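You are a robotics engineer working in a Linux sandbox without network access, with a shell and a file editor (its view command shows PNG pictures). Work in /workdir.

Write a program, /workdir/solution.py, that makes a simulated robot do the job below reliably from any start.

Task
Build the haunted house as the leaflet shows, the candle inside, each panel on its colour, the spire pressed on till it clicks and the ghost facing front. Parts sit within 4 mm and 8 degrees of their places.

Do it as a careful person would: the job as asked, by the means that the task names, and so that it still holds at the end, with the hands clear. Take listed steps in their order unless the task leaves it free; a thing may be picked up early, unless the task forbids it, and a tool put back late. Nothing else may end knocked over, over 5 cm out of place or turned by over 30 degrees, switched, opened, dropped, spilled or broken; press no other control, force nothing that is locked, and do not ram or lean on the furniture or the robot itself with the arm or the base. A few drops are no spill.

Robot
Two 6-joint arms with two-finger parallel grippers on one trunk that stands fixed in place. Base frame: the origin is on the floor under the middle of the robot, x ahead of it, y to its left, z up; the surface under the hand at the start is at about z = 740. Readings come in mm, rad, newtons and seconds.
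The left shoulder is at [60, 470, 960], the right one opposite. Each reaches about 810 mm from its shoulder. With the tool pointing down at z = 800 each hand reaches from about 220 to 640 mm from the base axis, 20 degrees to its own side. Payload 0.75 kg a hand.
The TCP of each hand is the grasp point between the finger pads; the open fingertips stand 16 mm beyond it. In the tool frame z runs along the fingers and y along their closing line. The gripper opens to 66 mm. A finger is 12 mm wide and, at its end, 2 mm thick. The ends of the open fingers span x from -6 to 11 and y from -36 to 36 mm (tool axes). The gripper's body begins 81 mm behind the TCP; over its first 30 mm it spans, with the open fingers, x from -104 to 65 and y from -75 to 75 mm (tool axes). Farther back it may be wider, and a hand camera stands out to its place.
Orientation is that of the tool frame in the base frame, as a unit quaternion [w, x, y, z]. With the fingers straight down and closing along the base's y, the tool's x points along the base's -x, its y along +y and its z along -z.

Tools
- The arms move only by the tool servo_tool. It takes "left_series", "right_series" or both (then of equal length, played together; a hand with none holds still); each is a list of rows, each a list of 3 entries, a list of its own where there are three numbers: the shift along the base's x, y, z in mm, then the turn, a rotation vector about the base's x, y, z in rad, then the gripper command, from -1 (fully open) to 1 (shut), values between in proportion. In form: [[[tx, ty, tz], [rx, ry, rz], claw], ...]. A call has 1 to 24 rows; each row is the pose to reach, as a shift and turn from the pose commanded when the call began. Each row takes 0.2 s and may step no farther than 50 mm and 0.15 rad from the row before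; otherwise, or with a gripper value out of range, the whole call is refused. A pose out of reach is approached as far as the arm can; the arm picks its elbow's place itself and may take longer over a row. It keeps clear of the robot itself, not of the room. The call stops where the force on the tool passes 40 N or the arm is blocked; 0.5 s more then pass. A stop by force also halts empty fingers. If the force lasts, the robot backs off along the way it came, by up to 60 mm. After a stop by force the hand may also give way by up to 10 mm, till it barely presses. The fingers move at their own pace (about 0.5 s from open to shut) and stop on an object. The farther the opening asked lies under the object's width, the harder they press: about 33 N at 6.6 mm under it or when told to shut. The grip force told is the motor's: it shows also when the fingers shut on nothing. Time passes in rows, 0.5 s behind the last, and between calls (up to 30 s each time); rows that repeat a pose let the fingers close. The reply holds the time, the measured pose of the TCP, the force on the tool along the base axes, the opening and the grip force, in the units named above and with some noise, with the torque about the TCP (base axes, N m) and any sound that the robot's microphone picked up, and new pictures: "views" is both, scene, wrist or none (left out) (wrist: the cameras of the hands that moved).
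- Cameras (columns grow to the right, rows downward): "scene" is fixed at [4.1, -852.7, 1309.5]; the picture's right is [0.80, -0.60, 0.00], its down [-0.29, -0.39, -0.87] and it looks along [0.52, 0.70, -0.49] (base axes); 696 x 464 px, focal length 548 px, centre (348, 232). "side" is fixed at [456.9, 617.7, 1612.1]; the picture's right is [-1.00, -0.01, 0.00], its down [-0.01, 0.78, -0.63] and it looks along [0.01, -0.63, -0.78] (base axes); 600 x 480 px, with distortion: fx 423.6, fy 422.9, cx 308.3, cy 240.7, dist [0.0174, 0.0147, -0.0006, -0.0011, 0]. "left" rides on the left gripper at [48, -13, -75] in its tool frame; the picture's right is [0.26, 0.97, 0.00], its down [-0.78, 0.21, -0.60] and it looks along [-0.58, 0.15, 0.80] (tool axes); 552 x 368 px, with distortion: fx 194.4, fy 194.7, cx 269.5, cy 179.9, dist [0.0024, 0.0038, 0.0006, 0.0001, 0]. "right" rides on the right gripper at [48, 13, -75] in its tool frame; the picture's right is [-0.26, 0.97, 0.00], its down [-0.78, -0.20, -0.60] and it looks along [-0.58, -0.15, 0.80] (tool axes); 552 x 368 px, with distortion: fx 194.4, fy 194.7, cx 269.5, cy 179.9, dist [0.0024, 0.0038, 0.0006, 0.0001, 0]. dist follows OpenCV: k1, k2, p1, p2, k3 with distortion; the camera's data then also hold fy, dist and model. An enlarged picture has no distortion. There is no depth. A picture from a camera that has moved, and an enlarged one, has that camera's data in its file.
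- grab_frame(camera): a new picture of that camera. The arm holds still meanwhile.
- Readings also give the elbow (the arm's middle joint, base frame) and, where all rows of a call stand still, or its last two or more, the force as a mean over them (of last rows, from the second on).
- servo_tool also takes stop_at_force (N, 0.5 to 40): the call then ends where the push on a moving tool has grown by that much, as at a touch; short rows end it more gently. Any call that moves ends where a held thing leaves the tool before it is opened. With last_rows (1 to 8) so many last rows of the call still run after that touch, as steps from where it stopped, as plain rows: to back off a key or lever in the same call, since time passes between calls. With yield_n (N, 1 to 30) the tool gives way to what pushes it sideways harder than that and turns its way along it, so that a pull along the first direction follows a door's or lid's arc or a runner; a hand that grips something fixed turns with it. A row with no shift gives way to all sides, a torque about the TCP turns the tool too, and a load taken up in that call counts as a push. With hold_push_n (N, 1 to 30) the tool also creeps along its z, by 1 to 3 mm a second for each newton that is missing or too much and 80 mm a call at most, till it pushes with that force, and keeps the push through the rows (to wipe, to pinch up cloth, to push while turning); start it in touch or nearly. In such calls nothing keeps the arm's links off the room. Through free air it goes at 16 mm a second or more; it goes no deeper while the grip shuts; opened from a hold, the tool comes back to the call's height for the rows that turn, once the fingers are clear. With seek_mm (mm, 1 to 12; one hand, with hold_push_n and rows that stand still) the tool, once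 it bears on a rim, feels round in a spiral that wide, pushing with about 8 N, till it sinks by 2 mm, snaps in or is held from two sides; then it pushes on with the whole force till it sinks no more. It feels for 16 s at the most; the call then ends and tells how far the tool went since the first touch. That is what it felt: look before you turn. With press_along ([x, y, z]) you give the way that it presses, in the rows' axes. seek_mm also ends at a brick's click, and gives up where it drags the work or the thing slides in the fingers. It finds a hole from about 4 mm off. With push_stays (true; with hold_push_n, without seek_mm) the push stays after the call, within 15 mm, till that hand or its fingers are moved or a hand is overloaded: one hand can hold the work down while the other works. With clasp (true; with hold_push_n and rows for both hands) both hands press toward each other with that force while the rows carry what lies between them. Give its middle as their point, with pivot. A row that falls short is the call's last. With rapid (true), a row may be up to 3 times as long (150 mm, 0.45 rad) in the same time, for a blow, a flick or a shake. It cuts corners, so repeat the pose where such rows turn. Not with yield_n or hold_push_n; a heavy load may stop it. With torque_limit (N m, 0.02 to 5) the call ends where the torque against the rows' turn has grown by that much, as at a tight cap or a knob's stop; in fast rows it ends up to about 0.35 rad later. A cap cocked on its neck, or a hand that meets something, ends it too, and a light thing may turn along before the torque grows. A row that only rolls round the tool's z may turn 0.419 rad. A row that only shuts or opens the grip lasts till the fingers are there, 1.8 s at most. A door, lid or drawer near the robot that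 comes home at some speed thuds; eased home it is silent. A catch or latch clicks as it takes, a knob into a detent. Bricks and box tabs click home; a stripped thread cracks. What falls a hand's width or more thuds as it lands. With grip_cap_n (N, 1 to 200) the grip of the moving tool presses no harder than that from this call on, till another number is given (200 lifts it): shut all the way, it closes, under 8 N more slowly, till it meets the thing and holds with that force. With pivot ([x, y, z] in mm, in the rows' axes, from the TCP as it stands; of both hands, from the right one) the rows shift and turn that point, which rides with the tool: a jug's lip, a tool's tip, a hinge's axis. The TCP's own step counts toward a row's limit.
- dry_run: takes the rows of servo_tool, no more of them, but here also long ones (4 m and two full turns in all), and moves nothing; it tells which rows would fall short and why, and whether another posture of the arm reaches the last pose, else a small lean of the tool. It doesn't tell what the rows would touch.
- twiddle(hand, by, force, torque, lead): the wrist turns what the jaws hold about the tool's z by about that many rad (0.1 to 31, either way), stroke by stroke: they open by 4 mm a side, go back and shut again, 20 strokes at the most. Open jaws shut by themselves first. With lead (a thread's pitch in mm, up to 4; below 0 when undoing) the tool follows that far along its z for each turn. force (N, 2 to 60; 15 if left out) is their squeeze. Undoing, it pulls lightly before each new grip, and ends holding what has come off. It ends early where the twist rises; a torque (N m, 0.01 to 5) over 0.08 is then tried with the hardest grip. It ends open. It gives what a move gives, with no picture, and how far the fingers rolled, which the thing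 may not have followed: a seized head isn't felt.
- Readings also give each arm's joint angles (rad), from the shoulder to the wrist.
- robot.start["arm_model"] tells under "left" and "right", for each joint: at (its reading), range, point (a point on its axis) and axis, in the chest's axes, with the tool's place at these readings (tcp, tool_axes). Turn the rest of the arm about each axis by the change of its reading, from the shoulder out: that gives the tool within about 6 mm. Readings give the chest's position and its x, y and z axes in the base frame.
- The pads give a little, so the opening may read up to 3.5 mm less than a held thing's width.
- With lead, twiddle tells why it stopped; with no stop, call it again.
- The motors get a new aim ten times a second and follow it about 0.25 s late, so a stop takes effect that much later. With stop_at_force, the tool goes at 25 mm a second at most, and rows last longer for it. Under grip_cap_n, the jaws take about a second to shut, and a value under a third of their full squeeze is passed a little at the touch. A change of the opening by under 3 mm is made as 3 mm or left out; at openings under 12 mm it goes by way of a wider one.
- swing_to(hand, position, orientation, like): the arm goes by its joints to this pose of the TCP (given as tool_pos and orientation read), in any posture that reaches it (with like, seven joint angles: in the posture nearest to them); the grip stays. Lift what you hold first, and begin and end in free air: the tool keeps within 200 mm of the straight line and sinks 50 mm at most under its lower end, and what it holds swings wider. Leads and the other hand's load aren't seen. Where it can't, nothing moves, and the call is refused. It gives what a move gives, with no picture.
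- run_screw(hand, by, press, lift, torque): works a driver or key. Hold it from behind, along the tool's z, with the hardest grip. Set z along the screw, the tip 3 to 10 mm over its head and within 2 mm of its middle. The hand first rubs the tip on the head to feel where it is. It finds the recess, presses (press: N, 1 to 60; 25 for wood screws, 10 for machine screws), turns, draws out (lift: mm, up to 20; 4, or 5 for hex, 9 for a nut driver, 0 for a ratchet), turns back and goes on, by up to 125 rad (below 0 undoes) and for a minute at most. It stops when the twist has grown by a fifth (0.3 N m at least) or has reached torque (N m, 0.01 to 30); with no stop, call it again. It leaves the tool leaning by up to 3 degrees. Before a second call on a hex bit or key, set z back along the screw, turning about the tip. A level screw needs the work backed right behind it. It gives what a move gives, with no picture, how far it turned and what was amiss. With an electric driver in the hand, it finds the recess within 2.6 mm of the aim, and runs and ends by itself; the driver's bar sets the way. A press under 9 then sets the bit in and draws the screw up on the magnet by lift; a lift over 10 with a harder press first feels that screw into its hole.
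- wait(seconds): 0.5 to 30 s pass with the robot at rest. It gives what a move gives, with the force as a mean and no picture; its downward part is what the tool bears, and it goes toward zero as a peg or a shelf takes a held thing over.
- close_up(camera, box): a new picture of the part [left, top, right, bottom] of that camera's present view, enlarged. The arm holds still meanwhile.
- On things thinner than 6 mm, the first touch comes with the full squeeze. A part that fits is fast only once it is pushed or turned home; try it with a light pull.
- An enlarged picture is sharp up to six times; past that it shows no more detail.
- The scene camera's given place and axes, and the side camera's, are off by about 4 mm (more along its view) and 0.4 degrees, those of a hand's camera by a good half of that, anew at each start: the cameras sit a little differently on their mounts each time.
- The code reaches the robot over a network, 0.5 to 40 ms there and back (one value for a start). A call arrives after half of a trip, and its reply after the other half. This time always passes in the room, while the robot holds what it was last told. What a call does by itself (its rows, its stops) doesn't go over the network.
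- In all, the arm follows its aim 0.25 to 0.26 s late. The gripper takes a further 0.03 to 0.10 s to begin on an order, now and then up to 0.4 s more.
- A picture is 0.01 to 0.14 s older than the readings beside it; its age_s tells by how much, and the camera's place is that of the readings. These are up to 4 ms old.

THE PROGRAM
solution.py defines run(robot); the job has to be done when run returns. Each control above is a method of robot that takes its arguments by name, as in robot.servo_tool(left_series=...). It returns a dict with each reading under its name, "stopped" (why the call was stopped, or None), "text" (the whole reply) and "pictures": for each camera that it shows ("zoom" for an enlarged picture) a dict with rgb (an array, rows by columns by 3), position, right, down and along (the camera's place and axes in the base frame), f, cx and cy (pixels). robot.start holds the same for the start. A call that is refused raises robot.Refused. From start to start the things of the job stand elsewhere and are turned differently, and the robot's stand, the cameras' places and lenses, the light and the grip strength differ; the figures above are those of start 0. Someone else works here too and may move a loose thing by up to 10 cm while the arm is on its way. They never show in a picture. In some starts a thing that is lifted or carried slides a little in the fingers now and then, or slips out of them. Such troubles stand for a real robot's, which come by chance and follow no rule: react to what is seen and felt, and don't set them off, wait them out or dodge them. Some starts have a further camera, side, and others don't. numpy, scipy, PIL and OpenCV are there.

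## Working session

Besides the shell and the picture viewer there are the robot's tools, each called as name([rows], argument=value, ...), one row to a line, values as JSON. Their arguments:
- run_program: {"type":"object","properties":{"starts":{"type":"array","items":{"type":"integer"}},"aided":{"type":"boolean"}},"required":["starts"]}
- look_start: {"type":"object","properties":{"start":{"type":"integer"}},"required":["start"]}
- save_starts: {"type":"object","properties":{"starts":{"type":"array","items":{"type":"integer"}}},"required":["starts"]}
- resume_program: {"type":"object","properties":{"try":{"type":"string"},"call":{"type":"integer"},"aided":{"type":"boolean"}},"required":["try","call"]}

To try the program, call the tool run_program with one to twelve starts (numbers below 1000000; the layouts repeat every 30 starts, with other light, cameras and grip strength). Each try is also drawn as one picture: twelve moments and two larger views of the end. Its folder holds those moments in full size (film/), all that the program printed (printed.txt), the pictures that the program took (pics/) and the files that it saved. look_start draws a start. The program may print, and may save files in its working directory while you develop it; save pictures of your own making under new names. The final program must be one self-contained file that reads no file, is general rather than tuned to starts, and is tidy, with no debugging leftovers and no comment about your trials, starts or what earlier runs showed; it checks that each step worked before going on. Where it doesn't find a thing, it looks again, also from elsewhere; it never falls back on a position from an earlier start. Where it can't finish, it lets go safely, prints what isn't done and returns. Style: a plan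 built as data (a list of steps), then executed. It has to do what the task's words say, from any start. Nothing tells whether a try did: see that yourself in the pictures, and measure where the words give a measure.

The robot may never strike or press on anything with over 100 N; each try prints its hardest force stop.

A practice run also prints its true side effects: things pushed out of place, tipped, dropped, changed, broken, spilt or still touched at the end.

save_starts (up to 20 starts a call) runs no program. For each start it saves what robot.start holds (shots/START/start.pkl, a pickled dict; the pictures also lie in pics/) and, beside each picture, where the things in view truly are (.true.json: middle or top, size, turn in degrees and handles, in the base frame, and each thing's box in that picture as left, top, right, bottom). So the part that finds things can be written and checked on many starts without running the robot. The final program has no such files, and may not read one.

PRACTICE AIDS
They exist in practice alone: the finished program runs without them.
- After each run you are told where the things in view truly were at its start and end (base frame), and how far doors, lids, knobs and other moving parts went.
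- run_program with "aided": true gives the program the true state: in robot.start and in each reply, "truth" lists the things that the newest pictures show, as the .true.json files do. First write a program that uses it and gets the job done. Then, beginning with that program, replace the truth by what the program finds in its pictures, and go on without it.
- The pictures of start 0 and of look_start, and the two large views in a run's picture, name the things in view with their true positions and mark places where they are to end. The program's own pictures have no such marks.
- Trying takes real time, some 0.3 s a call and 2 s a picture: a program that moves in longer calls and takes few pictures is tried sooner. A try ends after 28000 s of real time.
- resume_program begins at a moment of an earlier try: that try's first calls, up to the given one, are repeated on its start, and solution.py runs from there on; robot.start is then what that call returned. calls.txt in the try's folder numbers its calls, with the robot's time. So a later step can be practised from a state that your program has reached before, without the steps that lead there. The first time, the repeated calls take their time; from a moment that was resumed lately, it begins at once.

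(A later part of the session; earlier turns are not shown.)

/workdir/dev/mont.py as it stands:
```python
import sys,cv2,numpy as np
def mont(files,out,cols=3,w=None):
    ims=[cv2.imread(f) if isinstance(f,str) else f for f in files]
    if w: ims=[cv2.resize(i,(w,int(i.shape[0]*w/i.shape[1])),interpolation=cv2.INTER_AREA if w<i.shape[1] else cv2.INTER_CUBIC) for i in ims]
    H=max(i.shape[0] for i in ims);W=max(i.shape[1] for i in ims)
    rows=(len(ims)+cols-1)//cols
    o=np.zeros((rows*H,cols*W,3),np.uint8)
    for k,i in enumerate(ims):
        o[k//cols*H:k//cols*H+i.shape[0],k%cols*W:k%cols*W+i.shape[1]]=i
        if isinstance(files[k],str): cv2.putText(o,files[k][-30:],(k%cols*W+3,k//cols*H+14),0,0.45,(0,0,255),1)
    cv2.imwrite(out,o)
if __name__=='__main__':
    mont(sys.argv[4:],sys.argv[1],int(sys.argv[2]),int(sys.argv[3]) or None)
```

run_program(starts=[231,232,233,234,235,236,237,238,239,240,241,242])

```text
start 231: the program ran to its end; ended at 1240 s after 759 calls; force stops 0; side effects: none; picture: runs/054_start231/film.png
truly, at the start (base frame, mm): haunted house base middle [503.0, -9.0, 761.0], turned -111.0 degrees; battery candle middle [305.0, 110.0, 767.0], turned 88.0 degrees; corner post middle [597.0, -223.0, 810.0], turned -90.0 degrees; corner post middle [597.0, -281.0, 810.0], turned -90.0 degrees; corner post middle [597.0, -339.0, 810.0], turned -90.0 degrees; corner post middle [596.0, -397.0, 810.0], turned -90.0 degrees; door panel middle [550.0, 395.0, 795.0], turned -87.0 degrees; bat panel middle [454.0, 390.0, 795.0], turned -87.0 degrees; cat panel middle [598.0, 398.0, 795.0], turned -87.0 degrees; web panel middle [502.0, 392.0, 795.0], turned -87.0 degrees; ceiling plate middle [327.0, 361.0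, 784.0], turned -84.0 degrees; house roof middle [374.0, -430.0, 775.0], turned -72.0 degrees; bare tree middle [607.0, 274.0, 811.0], turned -87.0 degrees; little ghost middle [584.0, -478.0, 773.0], turned 59.0 degrees; picket fence middle [464.0, 266.0, 773.0], turned -87.0 degrees; picket fence middle [535.0, 270.0, 773.0], turned -87.0 degrees
truly, at the end (base frame, mm): haunted house base middle [384.0, 51.0, 761.0], turned -109.0 degrees; battery candle middle [421.0, 38.0, 785.0], turned 65.0 degrees; corner post middle [391.0, 102.0, 822.0], turned -19.0 degrees; corner post middle [358.0, 7.0, 822.0], turned -19.0 degrees; corner post middle [486.0, 69.0, 822.0], turned -109.0 degrees; corner post middle [453.0, -26.0, 822.0], turned -20.0 degrees; door panel middle [375.0, 54.0, 821.0], turned -109.0 degrees; bat panel middle [405.0, -9.0, 821.0], turned 161.0 degrees; cat panel middle [439.0, 85.0, 821.0], turned -19.0 degrees; web panel middle [469.0, 21.0, 821.0], turned 71.0 degrees; ceiling plate middle [422.0, 37.0, 916.0], turned 161.0 degrees; house roof middle [423.0, 38.0, 913.0], turned -109.0 degrees; bare tree middle [457.0, 140.0, 823.0], turned -109.0 degrees; little ghost middle [326.0, -41.0, 792.0], turned -108.0 degrees; picket fence middle [322.0, 162.0, 785.0], turned -109.0 degrees; picket fence middle [266.0, 2.0, 785.0], turned -109.0 degrees
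The haunted house is built.

start 232: the program ran to its end; ended at 1524 s after 948 calls; force stops 0; side effects: none; picture: runs/054_start232/film.png
truly, at the start (base frame, mm): haunted house base middle [497.0, 52.0, 761.0], turned 104.0 degrees; battery candle middle [321.0, 290.0, 767.0], turned -83.0 degrees; corner post middle [575.0, -209.0, 810.0], turned -92.0 degrees; corner post middle [573.0, -267.0, 810.0], turned -92.0 degrees; corner post middle [570.0, -325.0, 810.0], turned -92.0 degrees; corner post middle [568.0, -383.0, 810.0], turned -92.0 degrees; door panel middle [571.0, 447.0, 795.0], turned -96.0 degrees; bat panel middle [475.0, 456.0, 795.0], turned -96.0 degrees; cat panel middle [619.0, 442.0, 795.0], turned -96.0 degrees; web panel middle [523.0, 451.0, 795.0], turned -96.0 degrees; ceiling plate middle [346.0, 459.0, 784.0], turned -180.0 degrees; house roof middle [379.0, -413.0, 775.0], turned -92.0 degrees; bare tree middle [609.0, 318.0, 811.0], turned -96.0 degrees; little ghost middle [502.0, -351.0, 780.0], turned -92.0 degrees; picket fence middle [466.0, 332.0, 773.0], turned -96.0 degrees; picket fence middle [537.0, 325.0, 773.0], turned -96.0 degrees
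truly, at the end (base frame, mm): haunted house base middle [374.0, 67.0, 761.0], turned 100.0 degrees; battery candle middle [333.0, 61.0, 785.0], turned -160.0 degrees; corner post middle [393.0, 20.0, 822.0], turned -80.0 degrees; corner post middle [375.0, 118.0, 822.0], turned -79.0 degrees; corner post middle [294.0, 2.0, 822.0], turned 10.0 degrees; corner post middle [276.0, 100.0, 822.0], turned 10.0 degrees; door panel middle [383.0, 69.0, 821.0], turned 100.0 degrees; bat panel middle [325.0, 109.0, 821.0], turned -170.0 degrees; cat panel middle [343.0, 11.0, 821.0], turned -169.0 degrees; web panel middle [285.0, 52.0, 821.0], turned 100.0 degrees; ceiling plate middle [335.0, 61.0, 916.0], turned 100.0 degrees; house roof middle [334.0, 61.0, 913.0], turned 101.0 degrees; bare tree middle [354.0, -46.0, 823.0], turned -80.0 degrees; little ghost middle [380.0, 176.0, 792.0], turned 99.0 degrees; picket fence middle [483.0, 0.0, 785.0], turned 100.0 degrees; picket fence middle [452.0, 168.0, 785.0], turned -80.0 degrees
the orange panel has slid in the fingers; trying again
The haunted house is built.

start 233: the program ran to its end; ended at 1367 s after 834 calls; force stops 0; side effects: none; picture: runs/054_start233/film.png
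truly, at the start (base frame, mm): haunted house base middle [433.0, 100.0, 761.0], turned -18.0 degrees; battery candle middle [382.0, 355.0, 767.0], turned -36.0 degrees; corner post middle [601.0, -114.0, 810.0], turned -92.0 degrees; corner post middle [599.0, -172.0, 810.0], turned -92.0 degrees; corner post middle [596.0, -230.0, 810.0], turned -92.0 degrees; corner post middle [594.0, -288.0, 810.0], turned -92.0 degrees; door panel middle [571.0, 511.0, 795.0], turned -93.0 degrees; bat panel middle [475.0, 516.0, 795.0], turned -93.0 degrees; cat panel middle [619.0, 509.0, 795.0], turned -93.0 degrees; web panel middle [523.0, 513.0, 795.0], turned -93.0 degrees; ceiling plate middle [342.0, 494.0, 784.0], turned -90.0 degrees; house roof middle [336.0, -272.0, 775.0], turned -97.0 degrees; bare tree middle [616.0, 385.0, 811.0], turned -93.0 degrees; little ghost middle [473.0, -381.0, 773.0], turned -115.0 degrees; picket fence middle [472.0, 392.0, 773.0], turned -93.0 degrees; picket fence middle [544.0, 388.0, 773.0], turned -93.0 degrees
truly, at the end (base frame, mm): haunted house base middle [379.0, 24.0, 761.0], turned -9.0 degrees; battery candle middle [385.0, 63.0, 785.0], turned -108.0 degrees; corner post middle [328.0, 22.0, 822.0], turned -99.0 degrees; corner post middle [427.0, 6.0, 822.0], turned -9.0 degrees; corner post middle [345.0, 121.0, 822.0], turned -9.0 degrees; corner post middle [443.0, 105.0, 822.0], turned -100.0 degrees; door panel middle [378.0, 14.0, 821.0], turned -10.0 degrees; bat panel middle [435.0, 56.0, 821.0], turned -100.0 degrees; cat panel middle [337.0, 72.0, 821.0], turned 81.0 degrees; web panel middle [394.0, 114.0, 821.0], turned 170.0 degrees; ceiling plate middle [386.0, 64.0, 916.0], turned -99.0 degrees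; house roof middle [385.0, 63.0, 913.0], turned -99.0 degrees; bare tree middle [279.0, 82.0, 823.0], turned -10.0 degrees; little ghost middle [479.0, -18.0, 792.0], turned -9.0 degrees; picket fence middle [280.0, -56.0, 785.0], turned 171.0 degrees; picket fence middle [447.0, -84.0, 785.0], turned -9.0 degrees
the candle is not where it was; trying again
the post 3 is not where it was; trying again
the orange panel is not where it was; trying again
The haunted house is built.

start 234: the program ran to its end; ended at 1319 s after 819 calls; force stops 0; side effects: none; picture: runs/054_start234/film.png
truly, at the start (base frame, mm): haunted house base middle [445.0, 2.0, 761.0], turned -1.0 degrees; battery candle middle [313.0, 177.0, 767.0], turned -91.0 degrees; corner post middle [571.0, -257.0, 810.0], turned -87.0 degrees; corner post middle [574.0, -315.0, 810.0], turned -87.0 degrees; corner post middle [576.0, -373.0, 810.0], turned -87.0 degrees; corner post middle [579.0, -431.0, 810.0], turned -87.0 degrees; door panel middle [508.0, 402.0, 795.0], turned -93.0 degrees; bat panel middle [412.0, 406.0, 795.0], turned -93.0 degrees; cat panel middle [556.0, 399.0, 795.0], turned -93.0 degrees; web panel middle [460.0, 404.0, 795.0], turned -93.0 degrees; ceiling plate middle [278.0, 355.0, 784.0], turned -76.0 degrees; house roof middle [342.0, -349.0, 775.0], turned 98.0 degrees; bare tree middle [552.0, 275.0, 811.0], turned -93.0 degrees; little ghost middle [511.0, -405.0, 780.0], turned -87.0 degrees; picket fence middle [408.0, 282.0, 773.0], turned -93.0 degrees; picket fence middle [480.0, 279.0, 773.0], turned -93.0 degrees
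truly, at the end (base frame, mm): haunted house base middle [344.0, 20.0, 761.0], turned 8.0 degrees; battery candle middle [338.0, 60.0, 785.0], turned -31.0 degrees; corner post middle [296.0, 3.0, 822.0], turned 8.0 degrees; corner post middle [395.0, 17.0, 822.0], turned 8.0 degrees; corner post middle [282.0, 102.0, 822.0], turned 8.0 degrees; corner post middle [381.0, 116.0, 822.0], turned -82.0 degrees; door panel middle [345.0, 10.0, 821.0], turned -172.0 degrees; bat panel middle [388.0, 66.0, 821.0], turned -82.0 degrees; cat panel middle [289.0, 52.0, 821.0], turned -82.0 degrees; web panel middle [331.0, 109.0, 821.0], turned 8.0 degrees; ceiling plate middle [338.0, 59.0, 916.0], turned 98.0 degrees; house roof middle [338.0, 58.0, 913.0], turned 98.0 degrees; bare tree middle [232.0, 45.0, 823.0], turned 8.0 degrees; little ghost middle [452.0, 10.0, 792.0], turned 8.0 degrees; picket fence middle [273.0, -86.0, 785.0], turned 8.0 degrees; picket fence middle [442.0, -63.0, 785.0], turned 8.0 degrees
the fence 2 has slid in the fingers; trying again
The haunted house is built.

start 235: the program ran to its end; ended at 1724 s after 1034 calls; force stops 0; side effects: none; picture: runs/054_start235/film.png
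truly, at the start (base frame, mm): haunted house base middle [424.0, 2.0, 761.0], turned -159.0 degrees; battery candle middle [353.0, 238.0, 767.0], turned -90.0 degrees; corner post middle [631.0, -237.0, 810.0], turned -118.0 degrees; corner post middle [604.0, -288.0, 810.0], turned -118.0 degrees; corner post middle [577.0, -339.0, 810.0], turned -118.0 degrees; corner post middle [549.0, -390.0, 810.0], turned -118.0 degrees; door panel middle [533.0, 404.0, 795.0], turned -84.0 degrees; bat panel middle [438.0, 394.0, 795.0], turned -84.0 degrees; cat panel middle [581.0, 409.0, 795.0], turned -84.0 degrees; web panel middle [486.0, 399.0, 795.0], turned -84.0 degrees; ceiling plate middle [320.0, 342.0, 784.0], turned 3.0 degrees; house roof middle [346.0, -433.0, 775.0], turned 0.0 degrees; bare tree middle [596.0, 286.0, 811.0], turned -84.0 degrees; little ghost middle [623.0, -478.0, 773.0], turned 72.0 degrees; picket fence middle [453.0, 271.0, 773.0], turned -84.0 degrees; picket fence middle [525.0, 278.0, 773.0], turned -84.0 degrees
truly, at the end (base frame, mm): haunted house base middle [351.0, -28.0, 761.0], turned -166.0 degrees; battery candle middle [360.0, -67.0, 785.0], turned 163.0 degrees; corner post middle [397.0, -7.0, 822.0], turned -77.0 degrees; corner post middle [300.0, -30.0, 822.0], turned -76.0 degrees; corner post middle [421.0, -104.0, 822.0], turned -75.0 degrees; corner post middle [324.0, -128.0, 822.0], turned -77.0 degrees; door panel middle [349.0, -18.0, 821.0], turned -166.0 degrees; bat panel middle [312.0, -79.0, 821.0], turned 104.0 degrees; cat panel middle [409.0, -55.0, 821.0], turned -76.0 degrees; web panel middle [373.0, -116.0, 821.0], turned 14.0 degrees; ceiling plate middle [361.0, -67.0, 916.0], turned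 -166.0 degrees; house roof middle [361.0, -68.0, 913.0], turned -76.0 degrees; bare tree middle [465.0, -42.0, 823.0], turned -165.0 degrees; little ghost middle [242.0, -29.0, 792.0], turned -166.0 degrees; picket fence middle [411.0, 85.0, 785.0], turned -166.0 degrees; picket fence middle [246.0, 43.0, 785.0], turned -166.0 degrees
the pumpkin is not where it was; trying again
The haunted house is built.

start 236: the program ran to its end; ended at 1403 s after 871 calls; force stops 0; side effects: none; picture: runs/054_start236/film.png
truly, at the start (base frame, mm): haunted house base middle [504.0, -2.0, 761.0], turned 2.0 degrees; battery candle middle [414.0, 221.0, 767.0], turned 159.0 degrees; corner post middle [646.0, -202.0, 810.0], turned -101.0 degrees; corner post middle [635.0, -259.0, 810.0], turned -101.0 degrees; corner post middle [624.0, -315.0, 810.0], turned -101.0 degrees; corner post middle [613.0, -372.0, 810.0], turned -101.0 degrees; door panel middle [620.0, 329.0, 795.0], turned -92.0 degrees; bat panel middle [524.0, 333.0, 795.0], turned -92.0 degrees; cat panel middle [668.0, 327.0, 795.0], turned -92.0 degrees; web panel middle [572.0, 331.0, 795.0], turned -92.0 degrees; ceiling plate middle [384.0, 468.0, 784.0], turned -160.0 degrees; house roof middle [396.0, -354.0, 775.0], turned 30.0 degrees; bare tree middle [666.0, 203.0, 811.0], turned -92.0 degrees; little ghost middle [521.0, -435.0, 754.0], turned 168.0 degrees; picket fence middle [522.0, 209.0, 773.0], turned -92.0 degrees; picket fence middle [594.0, 206.0, 773.0], turned -92.0 degrees
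truly, at the end (base frame, mm): haunted house base middle [388.0, -13.0, 761.0], turned 11.0 degrees; battery candle middle [380.0, 27.0, 785.0], turned -133.0 degrees; corner post middle [341.0, -33.0, 822.0], turned 11.0 degrees; corner post middle [439.0, -13.0, 822.0], turned -79.0 degrees; corner post middle [321.0, 66.0, 822.0], turned 11.0 degrees; corner post middle [420.0, 85.0, 822.0], turned -79.0 degrees; door panel middle [390.0, -23.0, 821.0], turned 11.0 degrees; bat panel middle [429.0, 36.0, 821.0], turned 101.0 degrees; cat panel middle [331.0, 17.0, 821.0], turned -79.0 degrees; web panel middle [371.0, 76.0, 821.0], turned 11.0 degrees; ceiling plate middle [380.0, 27.0, 916.0], turned 11.0 degrees; house roof middle [380.0, 27.0, 913.0], turned 11.0 degrees; bare tree middle [275.0, 6.0, 823.0], turned 11.0 degrees; little ghost middle [497.0, -17.0, 792.0], turned 10.0 degrees; picket fence middle [323.0, -123.0, 785.0], turned -169.0 degrees; picket fence middle [489.0, -91.0, 785.0], turned 11.0 degrees
The haunted house is built.

start 237: the program ran to its end; ended at 1446 s after 871 calls; force stops 0; side effects: none; picture: runs/054_start237/film.png
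truly, at the start (base frame, mm): haunted house base middle [492.0, 88.0, 761.0], turned -6.0 degrees; battery candle middle [332.0, 331.0, 767.0], turned 47.0 degrees; corner post middle [624.0, -115.0, 810.0], turned -96.0 degrees; corner post middle [618.0, -173.0, 810.0], turned -96.0 degrees; corner post middle [612.0, -230.0, 810.0], turned -96.0 degrees; corner post middle [606.0, -288.0, 810.0], turned -96.0 degrees; door panel middle [589.0, 478.0, 795.0], turned -89.0 degrees; bat panel middle [493.0, 477.0, 795.0], turned -89.0 degrees; cat panel middle [637.0, 479.0, 795.0], turned -89.0 degrees; web panel middle [541.0, 477.0, 795.0], turned -89.0 degrees; ceiling plate middle [333.0, 512.0, 784.0], turned -153.0 degrees; house roof middle [365.0, -156.0, 775.0], turned -108.0 degrees; bare tree middle [642.0, 355.0, 811.0], turned -89.0 degrees; little ghost middle [500.0, -357.0, 773.0], turned 178.0 degrees; picket fence middle [498.0, 353.0, 773.0], turned -89.0 degrees; picket fence middle [570.0, 354.0, 773.0], turned -89.0 degrees
truly, at the end (base frame, mm): haunted house base middle [346.0, 122.0, 761.0], turned 4.0 degrees; battery candle middle [343.0, 163.0, 785.0], turned -148.0 degrees; corner post middle [297.0, 107.0, 822.0], turned 4.0 degrees; corner post middle [397.0, 116.0, 822.0], turned 4.0 degrees; corner post middle [289.0, 207.0, 822.0], turned 5.0 degrees; corner post middle [389.0, 215.0, 822.0], turned -85.0 degrees; door panel middle [347.0, 112.0, 821.0], turned 5.0 degrees; bat panel middle [393.0, 165.0, 821.0], turned -86.0 degrees; cat panel middle [293.0, 157.0, 821.0], turned -86.0 degrees; web panel middle [339.0, 212.0, 821.0], turned 5.0 degrees; ceiling plate middle [342.0, 161.0, 916.0], turned 94.0 degrees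; house roof middle [342.0, 160.0, 913.0], turned 5.0 degrees; bare tree middle [235.0, 153.0, 823.0], turned 4.0 degrees; little ghost middle [454.0, 105.0, 792.0], turned 4.0 degrees; picket fence middle [269.0, 20.0, 785.0], turned -175.0 degrees; picket fence middle [438.0, 33.0, 785.0], turned 4.0 degrees
the candle is not where it was; trying again
The haunted house is built.

start 238: the program ran to its end; ended at 1436 s after 875 calls; force stops 0; side effects: none; picture: runs/054_start238/film.png
truly, at the start (base frame, mm): haunted house base middle [501.0, -8.0, 761.0], turned -70.0 degrees; battery candle middle [316.0, 204.0, 767.0], turned -87.0 degrees; corner post middle [580.0, -241.0, 810.0], turned -85.0 degrees; corner post middle [585.0, -298.0, 810.0], turned -85.0 degrees; corner post middle [590.0, -356.0, 810.0], turned -85.0 degrees; corner post middle [594.0, -414.0, 810.0], turned -85.0 degrees; door panel middle [547.0, 409.0, 795.0], turned -77.0 degrees; bat panel middle [453.0, 387.0, 795.0], turned -77.0 degrees; cat panel middle [593.0, 421.0, 795.0], turned -77.0 degrees; web panel middle [500.0, 398.0, 795.0], turned -77.0 degrees; ceiling plate middle [321.0, 342.0, 784.0], turned 80.0 degrees; house roof middle [356.0, -334.0, 775.0], turned -16.0 degrees; bare tree middle [624.0, 301.0, 811.0], turned -77.0 degrees; little ghost middle [525.0, -391.0, 780.0], turned -85.0 degrees; picket fence middle [484.0, 267.0, 773.0], turned -77.0 degrees; picket fence middle [554.0, 284.0, 773.0], turned -77.0 degrees
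truly, at the end (base frame, mm): haunted house base middle [369.0, 46.0, 761.0], turned -60.0 degrees; battery candle middle [404.0, 67.0, 785.0], turned -159.0 degrees; corner post middle [335.0, 85.0, 822.0], turned -60.0 degrees; corner post middle [386.0, -2.0, 822.0], turned -60.0 degrees; corner post middle [422.0, 135.0, 822.0], turned -150.0 degrees; corner post middle [473.0, 48.0, 822.0], turned -150.0 degrees; door panel middle [360.0, 42.0, 821.0], turned -59.0 degrees; bat panel middle [430.0, 23.0, 821.0], turned -150.0 degrees; cat panel middle [378.0, 110.0, 821.0], turned 30.0 degrees; web panel middle [447.0, 92.0, 821.0], turned -60.0 degrees; ceiling plate middle [404.0, 66.0, 916.0], turned -59.0 degrees; house roof middle [404.0, 66.0, 913.0], turned 120.0 degrees; bare tree middle [349.0, 160.0, 823.0], turned -60.0 degrees; little ghost middle [401.0, -58.0, 792.0], turned -60.0 degrees; picket fence middle [244.0, 71.0, 785.0], turned 120.0 degrees; picket fence middle [330.0, -75.0, 785.0], turned 120.0 degrees
the fence 2 is not where it was; trying again
The haunted house is built.

start 239: the program ran to its end; ended at 1502 s after 911 calls; force stops 0; side effects: none; picture: runs/054_start239/film.png
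truly, at the start (base frame, mm): haunted house base middle [512.0, -25.0, 761.0], turned 101.0 degrees; battery candle middle [321.0, 147.0, 767.0], turned 160.0 degrees; corner post middle [570.0, -265.0, 810.0], turned -85.0 degrees; corner post middle [576.0, -323.0, 810.0], turned -85.0 degrees; corner post middle [581.0, -380.0, 810.0], turned -85.0 degrees; corner post middle [587.0, -438.0, 810.0], turned -85.0 degrees; door panel middle [533.0, 380.0, 795.0], turned -74.0 degrees; bat panel middle [441.0, 354.0, 795.0], turned -74.0 degrees; cat panel middle [580.0, 393.0, 795.0], turned -74.0 degrees; web panel middle [487.0, 367.0, 795.0], turned -74.0 degrees; ceiling plate middle [307.0, 380.0, 784.0], turned 92.0 degrees; house roof middle [354.0, -313.0, 775.0], turned 55.0 degrees; bare tree middle [616.0, 274.0, 811.0], turned -74.0 degrees; little ghost middle [535.0, -520.0, 754.0], turned -167.0 degrees; picket fence middle [477.0, 235.0, 773.0], turned -74.0 degrees; picket fence middle [546.0, 255.0, 773.0], turned -74.0 degrees
truly, at the end (base frame, mm): haunted house base middle [360.0, 15.0, 761.0], turned 96.0 degrees; battery candle middle [319.0, 12.0, 785.0], turned -145.0 degrees; corner post middle [375.0, -34.0, 822.0], turned 6.0 degrees; corner post middle [365.0, 66.0, 822.0], turned 6.0 degrees; corner post middle [276.0, -45.0, 822.0], turned 6.0 degrees; corner post middle [265.0, 55.0, 822.0], turned 6.0 degrees; door panel middle [370.0, 16.0, 821.0], turned 96.0 degrees; bat panel middle [315.0, 60.0, 821.0], turned 6.0 degrees; cat panel middle [325.0, -39.0, 821.0], turned 7.0 degrees; web panel middle [271.0, 5.0, 821.0], turned -84.0 degrees; ceiling plate middle [320.0, 10.0, 916.0], turned -84.0 degrees; house roof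 middle [320.0, 11.0, 913.0], turned -174.0 degrees; bare tree middle [332.0, -97.0, 823.0], turned -84.0 degrees; little ghost middle [373.0, 123.0, 792.0], turned 96.0 degrees; picket fence middle [464.0, -59.0, 785.0], turned 96.0 degrees; picket fence middle [445.0, 109.0, 785.0], turned -84.0 degrees
The haunted house is built.

start 240: the program ran to its end; ended at 1257 s after 775 calls; force stops 0; side effects: none; picture: runs/054_start240/film.png
truly, at the start (base frame, mm): haunted house base middle [445.0, -40.0, 761.0], turned -25.0 degrees; battery candle middle [304.0, 161.0, 767.0], turned -84.0 degrees; corner post middle [587.0, -282.0, 810.0], turned -89.0 degrees; corner post middle [588.0, -340.0, 810.0], turned -89.0 degrees; corner post middle [590.0, -398.0, 810.0], turned -89.0 degrees; corner post middle [591.0, -456.0, 810.0], turned -89.0 degrees; door panel middle [546.0, 362.0, 795.0], turned -91.0 degrees; bat panel middle [450.0, 364.0, 795.0], turned -91.0 degrees; cat panel middle [594.0, 362.0, 795.0], turned -91.0 degrees; web panel middle [498.0, 363.0, 795.0], turned -91.0 degrees; ceiling plate middle [331.0, 291.0, 784.0], turned -96.0 degrees; house roof middle [353.0, -418.0, 775.0], turned 167.0 degrees; bare tree middle [595.0, 238.0, 811.0], turned -91.0 degrees; little ghost middle [579.0, -542.0, 773.0], turned -34.0 degrees; picket fence middle [451.0, 240.0, 773.0], turned -91.0 degrees; picket fence middle [523.0, 239.0, 773.0], turned -91.0 degrees
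truly, at the end (base frame, mm): haunted house base middle [387.0, 18.0, 761.0], turned -19.0 degrees; battery candle middle [399.0, 57.0, 785.0], turned -35.0 degrees; corner post middle [336.0, 24.0, 822.0], turned -19.0 degrees; corner post middle [431.0, -8.0, 822.0], turned -19.0 degrees; corner post middle [369.0, 119.0, 822.0], turned 72.0 degrees; corner post middle [464.0, 87.0, 822.0], turned -109.0 degrees; door panel middle [384.0, 8.0, 821.0], turned 161.0 degrees; bat panel middle [448.0, 40.0, 821.0], turned 71.0 degrees; cat panel middle [353.0, 72.0, 821.0], turned -109.0 degrees; web panel middle [417.0, 103.0, 821.0], turned -19.0 degrees; ceiling plate middle [400.0, 56.0, 916.0], turned -19.0 degrees; house roof middle [400.0, 56.0, 913.0], turned -19.0 degrees; bare tree middle [298.0, 90.0, 823.0], turned -19.0 degrees; little ghost middle [479.0, -40.0, 792.0], turned -18.0 degrees; picket fence middle [276.0, -45.0, 785.0], turned -19.0 degrees; picket fence middle [437.0, -99.0, 785.0], turned -19.0 degrees
the fence 2 is not where it was; trying again
The haunted house is built.

start 241: the program ran to its end; ended at 1524 s after 939 calls; force stops 0; side effects: none; picture: runs/054_start241/film.png
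truly, at the start (base frame, mm): haunted house base middle [413.0, -73.0, 761.0], turned 88.0 degrees; battery candle middle [456.0, 117.0, 767.0], turned -112.0 degrees; corner post middle [627.0, -316.0, 810.0], turned -101.0 degrees; corner post middle [616.0, -373.0, 810.0], turned -101.0 degrees; corner post middle [605.0, -429.0, 810.0], turned -101.0 degrees; corner post middle [594.0, -486.0, 810.0], turned -101.0 degrees; door panel middle [627.0, 276.0, 795.0], turned -89.0 degrees; bat panel middle [531.0, 275.0, 795.0], turned -89.0 degrees; cat panel middle [675.0, 277.0, 795.0], turned -89.0 degrees; web panel middle [579.0, 276.0, 795.0], turned -89.0 degrees; ceiling plate middle [391.0, 416.0, 784.0], turned -93.0 degrees; house roof middle [380.0, -444.0, 775.0], turned -110.0 degrees; bare tree middle [679.0, 153.0, 811.0], turned -89.0 degrees; little ghost middle [523.0, -555.0, 754.0], turned 172.0 degrees; picket fence middle [535.0, 151.0, 773.0], turned -89.0 degrees; picket fence middle [607.0, 152.0, 773.0], turned -89.0 degrees
truly, at the end (base frame, mm): haunted house base middle [413.0, -73.0, 761.0], turned 88.0 degrees; battery candle middle [374.0, -73.0, 785.0], turned -163.0 degrees; corner post middle [422.0, -123.0, 822.0], turned -2.0 degrees; corner post middle [425.0, -23.0, 822.0], turned -2.0 degrees; corner post middle [322.0, -121.0, 822.0], turned -2.0 degrees; corner post middle [325.0, -20.0, 822.0], turned -3.0 degrees; door panel middle [424.0, -73.0, 821.0], turned -92.0 degrees; bat panel middle [375.0, -22.0, 821.0], turned 179.0 degrees; cat panel middle [372.0, -122.0, 821.0], turned -1.0 degrees; web panel middle [323.0, -71.0, 821.0], turned -91.0 degrees; ceiling plate middle [373.0, -72.0, 916.0], turned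 89.0 degrees; house roof middle [373.0, -72.0, 913.0], turned -91.0 degrees; bare tree middle [370.0, -180.0, 823.0], turned -92.0 degrees; little ghost middle [441.0, 33.0, 792.0], turned 88.0 degrees; picket fence middle [506.0, -160.0, 785.0], turned -91.0 degrees; picket fence middle [511.0, 9.0, 785.0], turned -92.0 degrees
the orange panel has slid in the fingers; trying again
the roof slipped out; trying again
The haunted house is built.

start 242: the program ran to its end; ended at 1328 s after 809 calls; force stops 0; side effects: none; picture: runs/054_start242/film.png
truly, at the start (base frame, mm): haunted house base middle [447.0, -37.0, 761.0], turned -91.0 degrees; battery candle middle [328.0, 182.0, 767.0], turned 171.0 degrees; corner post middle [554.0, -246.0, 810.0], turned -86.0 degrees; corner post middle [558.0, -304.0, 810.0], turned -86.0 degrees; corner post middle [562.0, -361.0, 810.0], turned -86.0 degrees; corner post middle [567.0, -419.0, 810.0], turned -86.0 degrees; door panel middle [580.0, 397.0, 795.0], turned -101.0 degrees; bat panel middle [486.0, 416.0, 795.0], turned -101.0 degrees; cat panel middle [627.0, 387.0, 795.0], turned -101.0 degrees; web panel middle [533.0, 406.0, 795.0], turned -101.0 degrees; ceiling plate middle [334.0, 376.0, 784.0], turned -94.0 degrees; house roof middle [322.0, -397.0, 775.0], turned -168.0 degrees; bare tree middle [605.0, 265.0, 811.0], turned -101.0 degrees; little ghost middle [498.0, -395.0, 780.0], turned -86.0 degrees; picket fence middle [464.0, 294.0, 773.0], turned -101.0 degrees; picket fence middle [534.0, 279.0, 773.0], turned -101.0 degrees
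truly, at the end (base frame, mm): haunted house base middle [357.0, 47.0, 761.0], turned -83.0 degrees; battery candle middle [396.0, 52.0, 785.0], turned -83.0 degrees; corner post middle [342.0, 95.0, 822.0], turned 7.0 degrees; corner post middle [353.0, -4.0, 822.0], turned 7.0 degrees; corner post middle [441.0, 107.0, 822.0], turned 96.0 degrees; corner post middle [452.0, 7.0, 822.0], turned -83.0 degrees; door panel middle [347.0, 45.0, 821.0], turned 97.0 degrees; bat panel middle [403.0, 1.0, 821.0], turned 7.0 degrees; cat panel middle [391.0, 101.0, 821.0], turned 7.0 degrees; web panel middle [446.0, 57.0, 821.0], turned -84.0 degrees; ceiling plate middle [397.0, 52.0, 916.0], turned 96.0 degrees; house roof middle [398.0, 52.0, 913.0], turned 7.0 degrees; bare tree middle [384.0, 158.0, 823.0], turned -83.0 degrees; little ghost middle [345.0, -61.0, 792.0], turned -83.0 degrees; picket fence middle [253.0, 120.0, 785.0], turned -83.0 degrees; picket fence middle [273.0, -49.0, 785.0], turned -83.0 degrees
The haunted house is built.
```

```bash
cd /workdir && cat dev/measure.py && cat dev/ends.sh && ls runs/054_start231 && cat > /tmp/rows.txt <<'E'
231 384 51 761 -109 421 38 785 65 391 102 822 -19 358 7 822 -19 486 69 822 -109 453 -26 822 -20 375 54 821 -109 405 -9 821 161 439 85 821 -19 469 21 821 71 422 37 916 161 423 38 913 -109 457 140 823 -109 326 -41 792 -108 322 162 785 -109 266 2 785 -109
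232 374 67 761 100 333 61 785 -160 393 20 822 -80 375 118 822 -79 294 2 822 10 276 100 822 10 383 69 821 100 325 109 821 -170 343 11 821 -169 285 52 821 100 335 61 916 100 334 61 913 101 354 -46 823 -80 380 176 792 99 483 0 785 100 452 168 785 -80
233 379 24 761 -9 385 63 785 -108 328 22 822 -99 427 6 822 -9 345 121 822 -9 443 105 822 -100 378 14 821 -10 435 56 821 -100 337 72 821 81 394 114 821 170 386 64 916 -99 385 63 913 -99 279 82 823 -10 479 -18 792 -9 280 -56 785 171 447 -84 785 -9
234 344 20 761 8 338 60 785 -31 296 3 822 8 395 17 822 8 282 102 822 8 381 116 822 -82 345 10 821 -172 388 66 821 -82 289 52 821 -82 331 109 821 8 338 59 916 98 338 58 913 98 232 45 823 8 452 10 792 8 273 -86 785 8 442 -63 785 8
235 351 -28 761 -166 360 -67 785 163 397 -7 822 -77 300 -30 822 -76 421 -104 822 -75 324 -128 822 -77 349 -18 821 -166 312 -79 821 104 409 -55 821 -76 373 -116 821 14 361 -67 916 -166 361 -68 913 -76 465 -42 823 -165 242 -29 792 -166 411 85 785 -166 246 43 785 -166
236 388 -13 761 11 380 27 785 -133 341 -33 822 11 439 -13 822 -79 321 66 822 11 420 85 822 -79 390 -23 821 11 429 36 821 101 331 17 821 -79 371 76 821 11 380 27 916 11 380 27 913 11 275 6 823 11 497 -17 792 10 323 -123 785 -169 489 -91 785 11
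237 346 122 761 4 343 163 785 -148 297 107 822 4 397 116 822 4 289 207 822 5 389 215 822 -85 347 112 821 5 393 165 821 -86 293 157 821 -86 339 212 821 5 342 161 916 94 342 160 913 5 235 153 823 4 454 105 792 4 269 20 785 -175 438 33 785 4
238 369 46 761 -60 404 67 785 -159 335 85 822 -60 386 -2 822 -60 422 135 822 -150 473 48 822 -150 360 42 821 -59 430 23 821 -150 378 110 821 30 447 92 821 -60 404 66 916 -59 404 66 913 120 349 160 823 -60 401 -58 792 -60 244 71 785 120 330 -75 785 120
239 360 15 761 96 319 12 785 -145 375 -34 822 6 365 66 822 6 276 -45 822 6 265 55 822 6 370 16 821 96 315 60 821 6 325 -39 821 7 271 5 821 -84 320 10 916 -84 320 11 913 -174 332 -97 823 -84 373 123 792 96 464 -59 785 96 445 109 785 -84
240 387 18 761 -19 399 57 785 -35 336 24 822 -19 431 -8 822 -19 369 119 822 72 464 87 822 -109 384 8 821 161 448 40 821 71 353 72 821 -109 417 103 821 -19 400 56 916 -19 400 56 913 -19 298 90 823 -19 479 -40 792 -18 276 -45 785 -19 437 -99 785 -19
241 413 -73 761 88 374 -73 785 -163 422 -123 822 -2 425 -23 822 -2 322 -121 822 -2 325 -20 822 -3 424 -73 821 -92 375 -22 821 179 372 -122 821 -1 323 -71 821 -91 373 -72 916 89 373 -72 913 -91 370 -180 823 -92 441 33 792 88 506 -160 785 -91 511 9 785 -92
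242 357 47 761 -83 396 52 785 -83 342 95 822 7 353 -4 822 7 441 107 822 96 452 7 822 -83 347 45 821 97 403 1 821 7 391 101 821 7 446 57 821 -84 397 52 916 96 398 52 913 7 384 158 823 -83 345 -61 792 -83 253 120 785 -83 273 -49 785 -83
E
python dev/measure.py < /tmp/rows.txt; bash dev/ends.sh /tmp/m1.png 054 231 232 233 234 235 236; bash dev/ends.sh /tmp/m2.png 054 237 238 239 240 241 242
```

```text
"rows: start; then x y z turn for base candle 4 posts door bat cat web ceiling roof tree ghost 2 fences"
import sys,numpy as np
S=[('candle',0,40,785,0,0),('p',-50,-10,822,0,90),('p',50,-10,822,0,90),('p',-50,90,822,0,90),('p',50,90,822,0,90),('door',0,-10,821,0,180),('bat',50,40,821,90,180),('cat',-50,40,821,90,180),('web',0,90,821,0,180),('ceiling',0,40,916,0,90),('roof',0,40,913,0,90),('tree',-108,40,823,0,180),('ghost',106,-25.6,792,0,360),('f',-85,-95,785,0,180),('f',85,-95,785,0,180)]
for line in sys.stdin:
    v=np.array(line.split(),float); s=int(v[0]); v=v[1:].reshape(-1,4); b=v[0]; a=np.radians(b[3]); R=np.array([[np.cos(a),-np.sin(a)],[np.sin(a),np.cos(a)]]); out=[]
    for (n,x,y,z,t,m),p in zip(S,v[1:]):
        d=np.linalg.norm(np.r_[(p[:2]-b[:2])@R-(x,y),p[2]-z]); e=abs((p[3]-b[3]-t+m/2)%m-m/2) if m else 0; out.append((d,e,n))
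    print(s,'worst shift %.1f mm (%s)'%max((d,n) for d,e,n in out),'worst turn %.0f deg (%s)'%max((e,n) for d,e,n in out))
#!/bin/bash
# ends.sh OUT RUN starts... : last three pictures of the program and the last film frame
out=$1; run=$2; shift; shift; F=""
for s in "$@"; do F="$F $(ls runs/${run}_start$s/pics/*.png | sort -V | tail -3 | tr '\n' ' ') $(ls runs/${run}_start$s/film/11_*)"; done
python dev/mont.py $out 4 450 $F
calls.txt
film
film.png
pics
printed.txt
solution.py
231 worst shift 1.2 mm (roof) worst turn 1 deg (p)
232 worst shift 1.9 mm (candle) worst turn 1 deg (roof)
233 worst shift 1.7 mm (tree) worst turn 1 deg (web)
234 worst shift 1.7 mm (roof) worst turn 0 deg (web)
235 worst shift 1.4 mm (tree) worst turn 1 deg (tree)
236 worst shift 1.1 mm (f) worst turn 1 deg (ghost)
237 worst shift 2.3 mm (roof) worst turn 1 deg (web)
238 worst shift 1.4 mm (bat) worst turn 1 deg (door)
239 worst shift 1.7 mm (candle) worst turn 1 deg (cat)
240 worst shift 1.6 mm (candle) worst turn 1 deg (p)
241 worst shift 1.7 mm (candle) worst turn 1 deg (web)
242 worst shift 1.4 mm (p) worst turn 1 deg (web)
```

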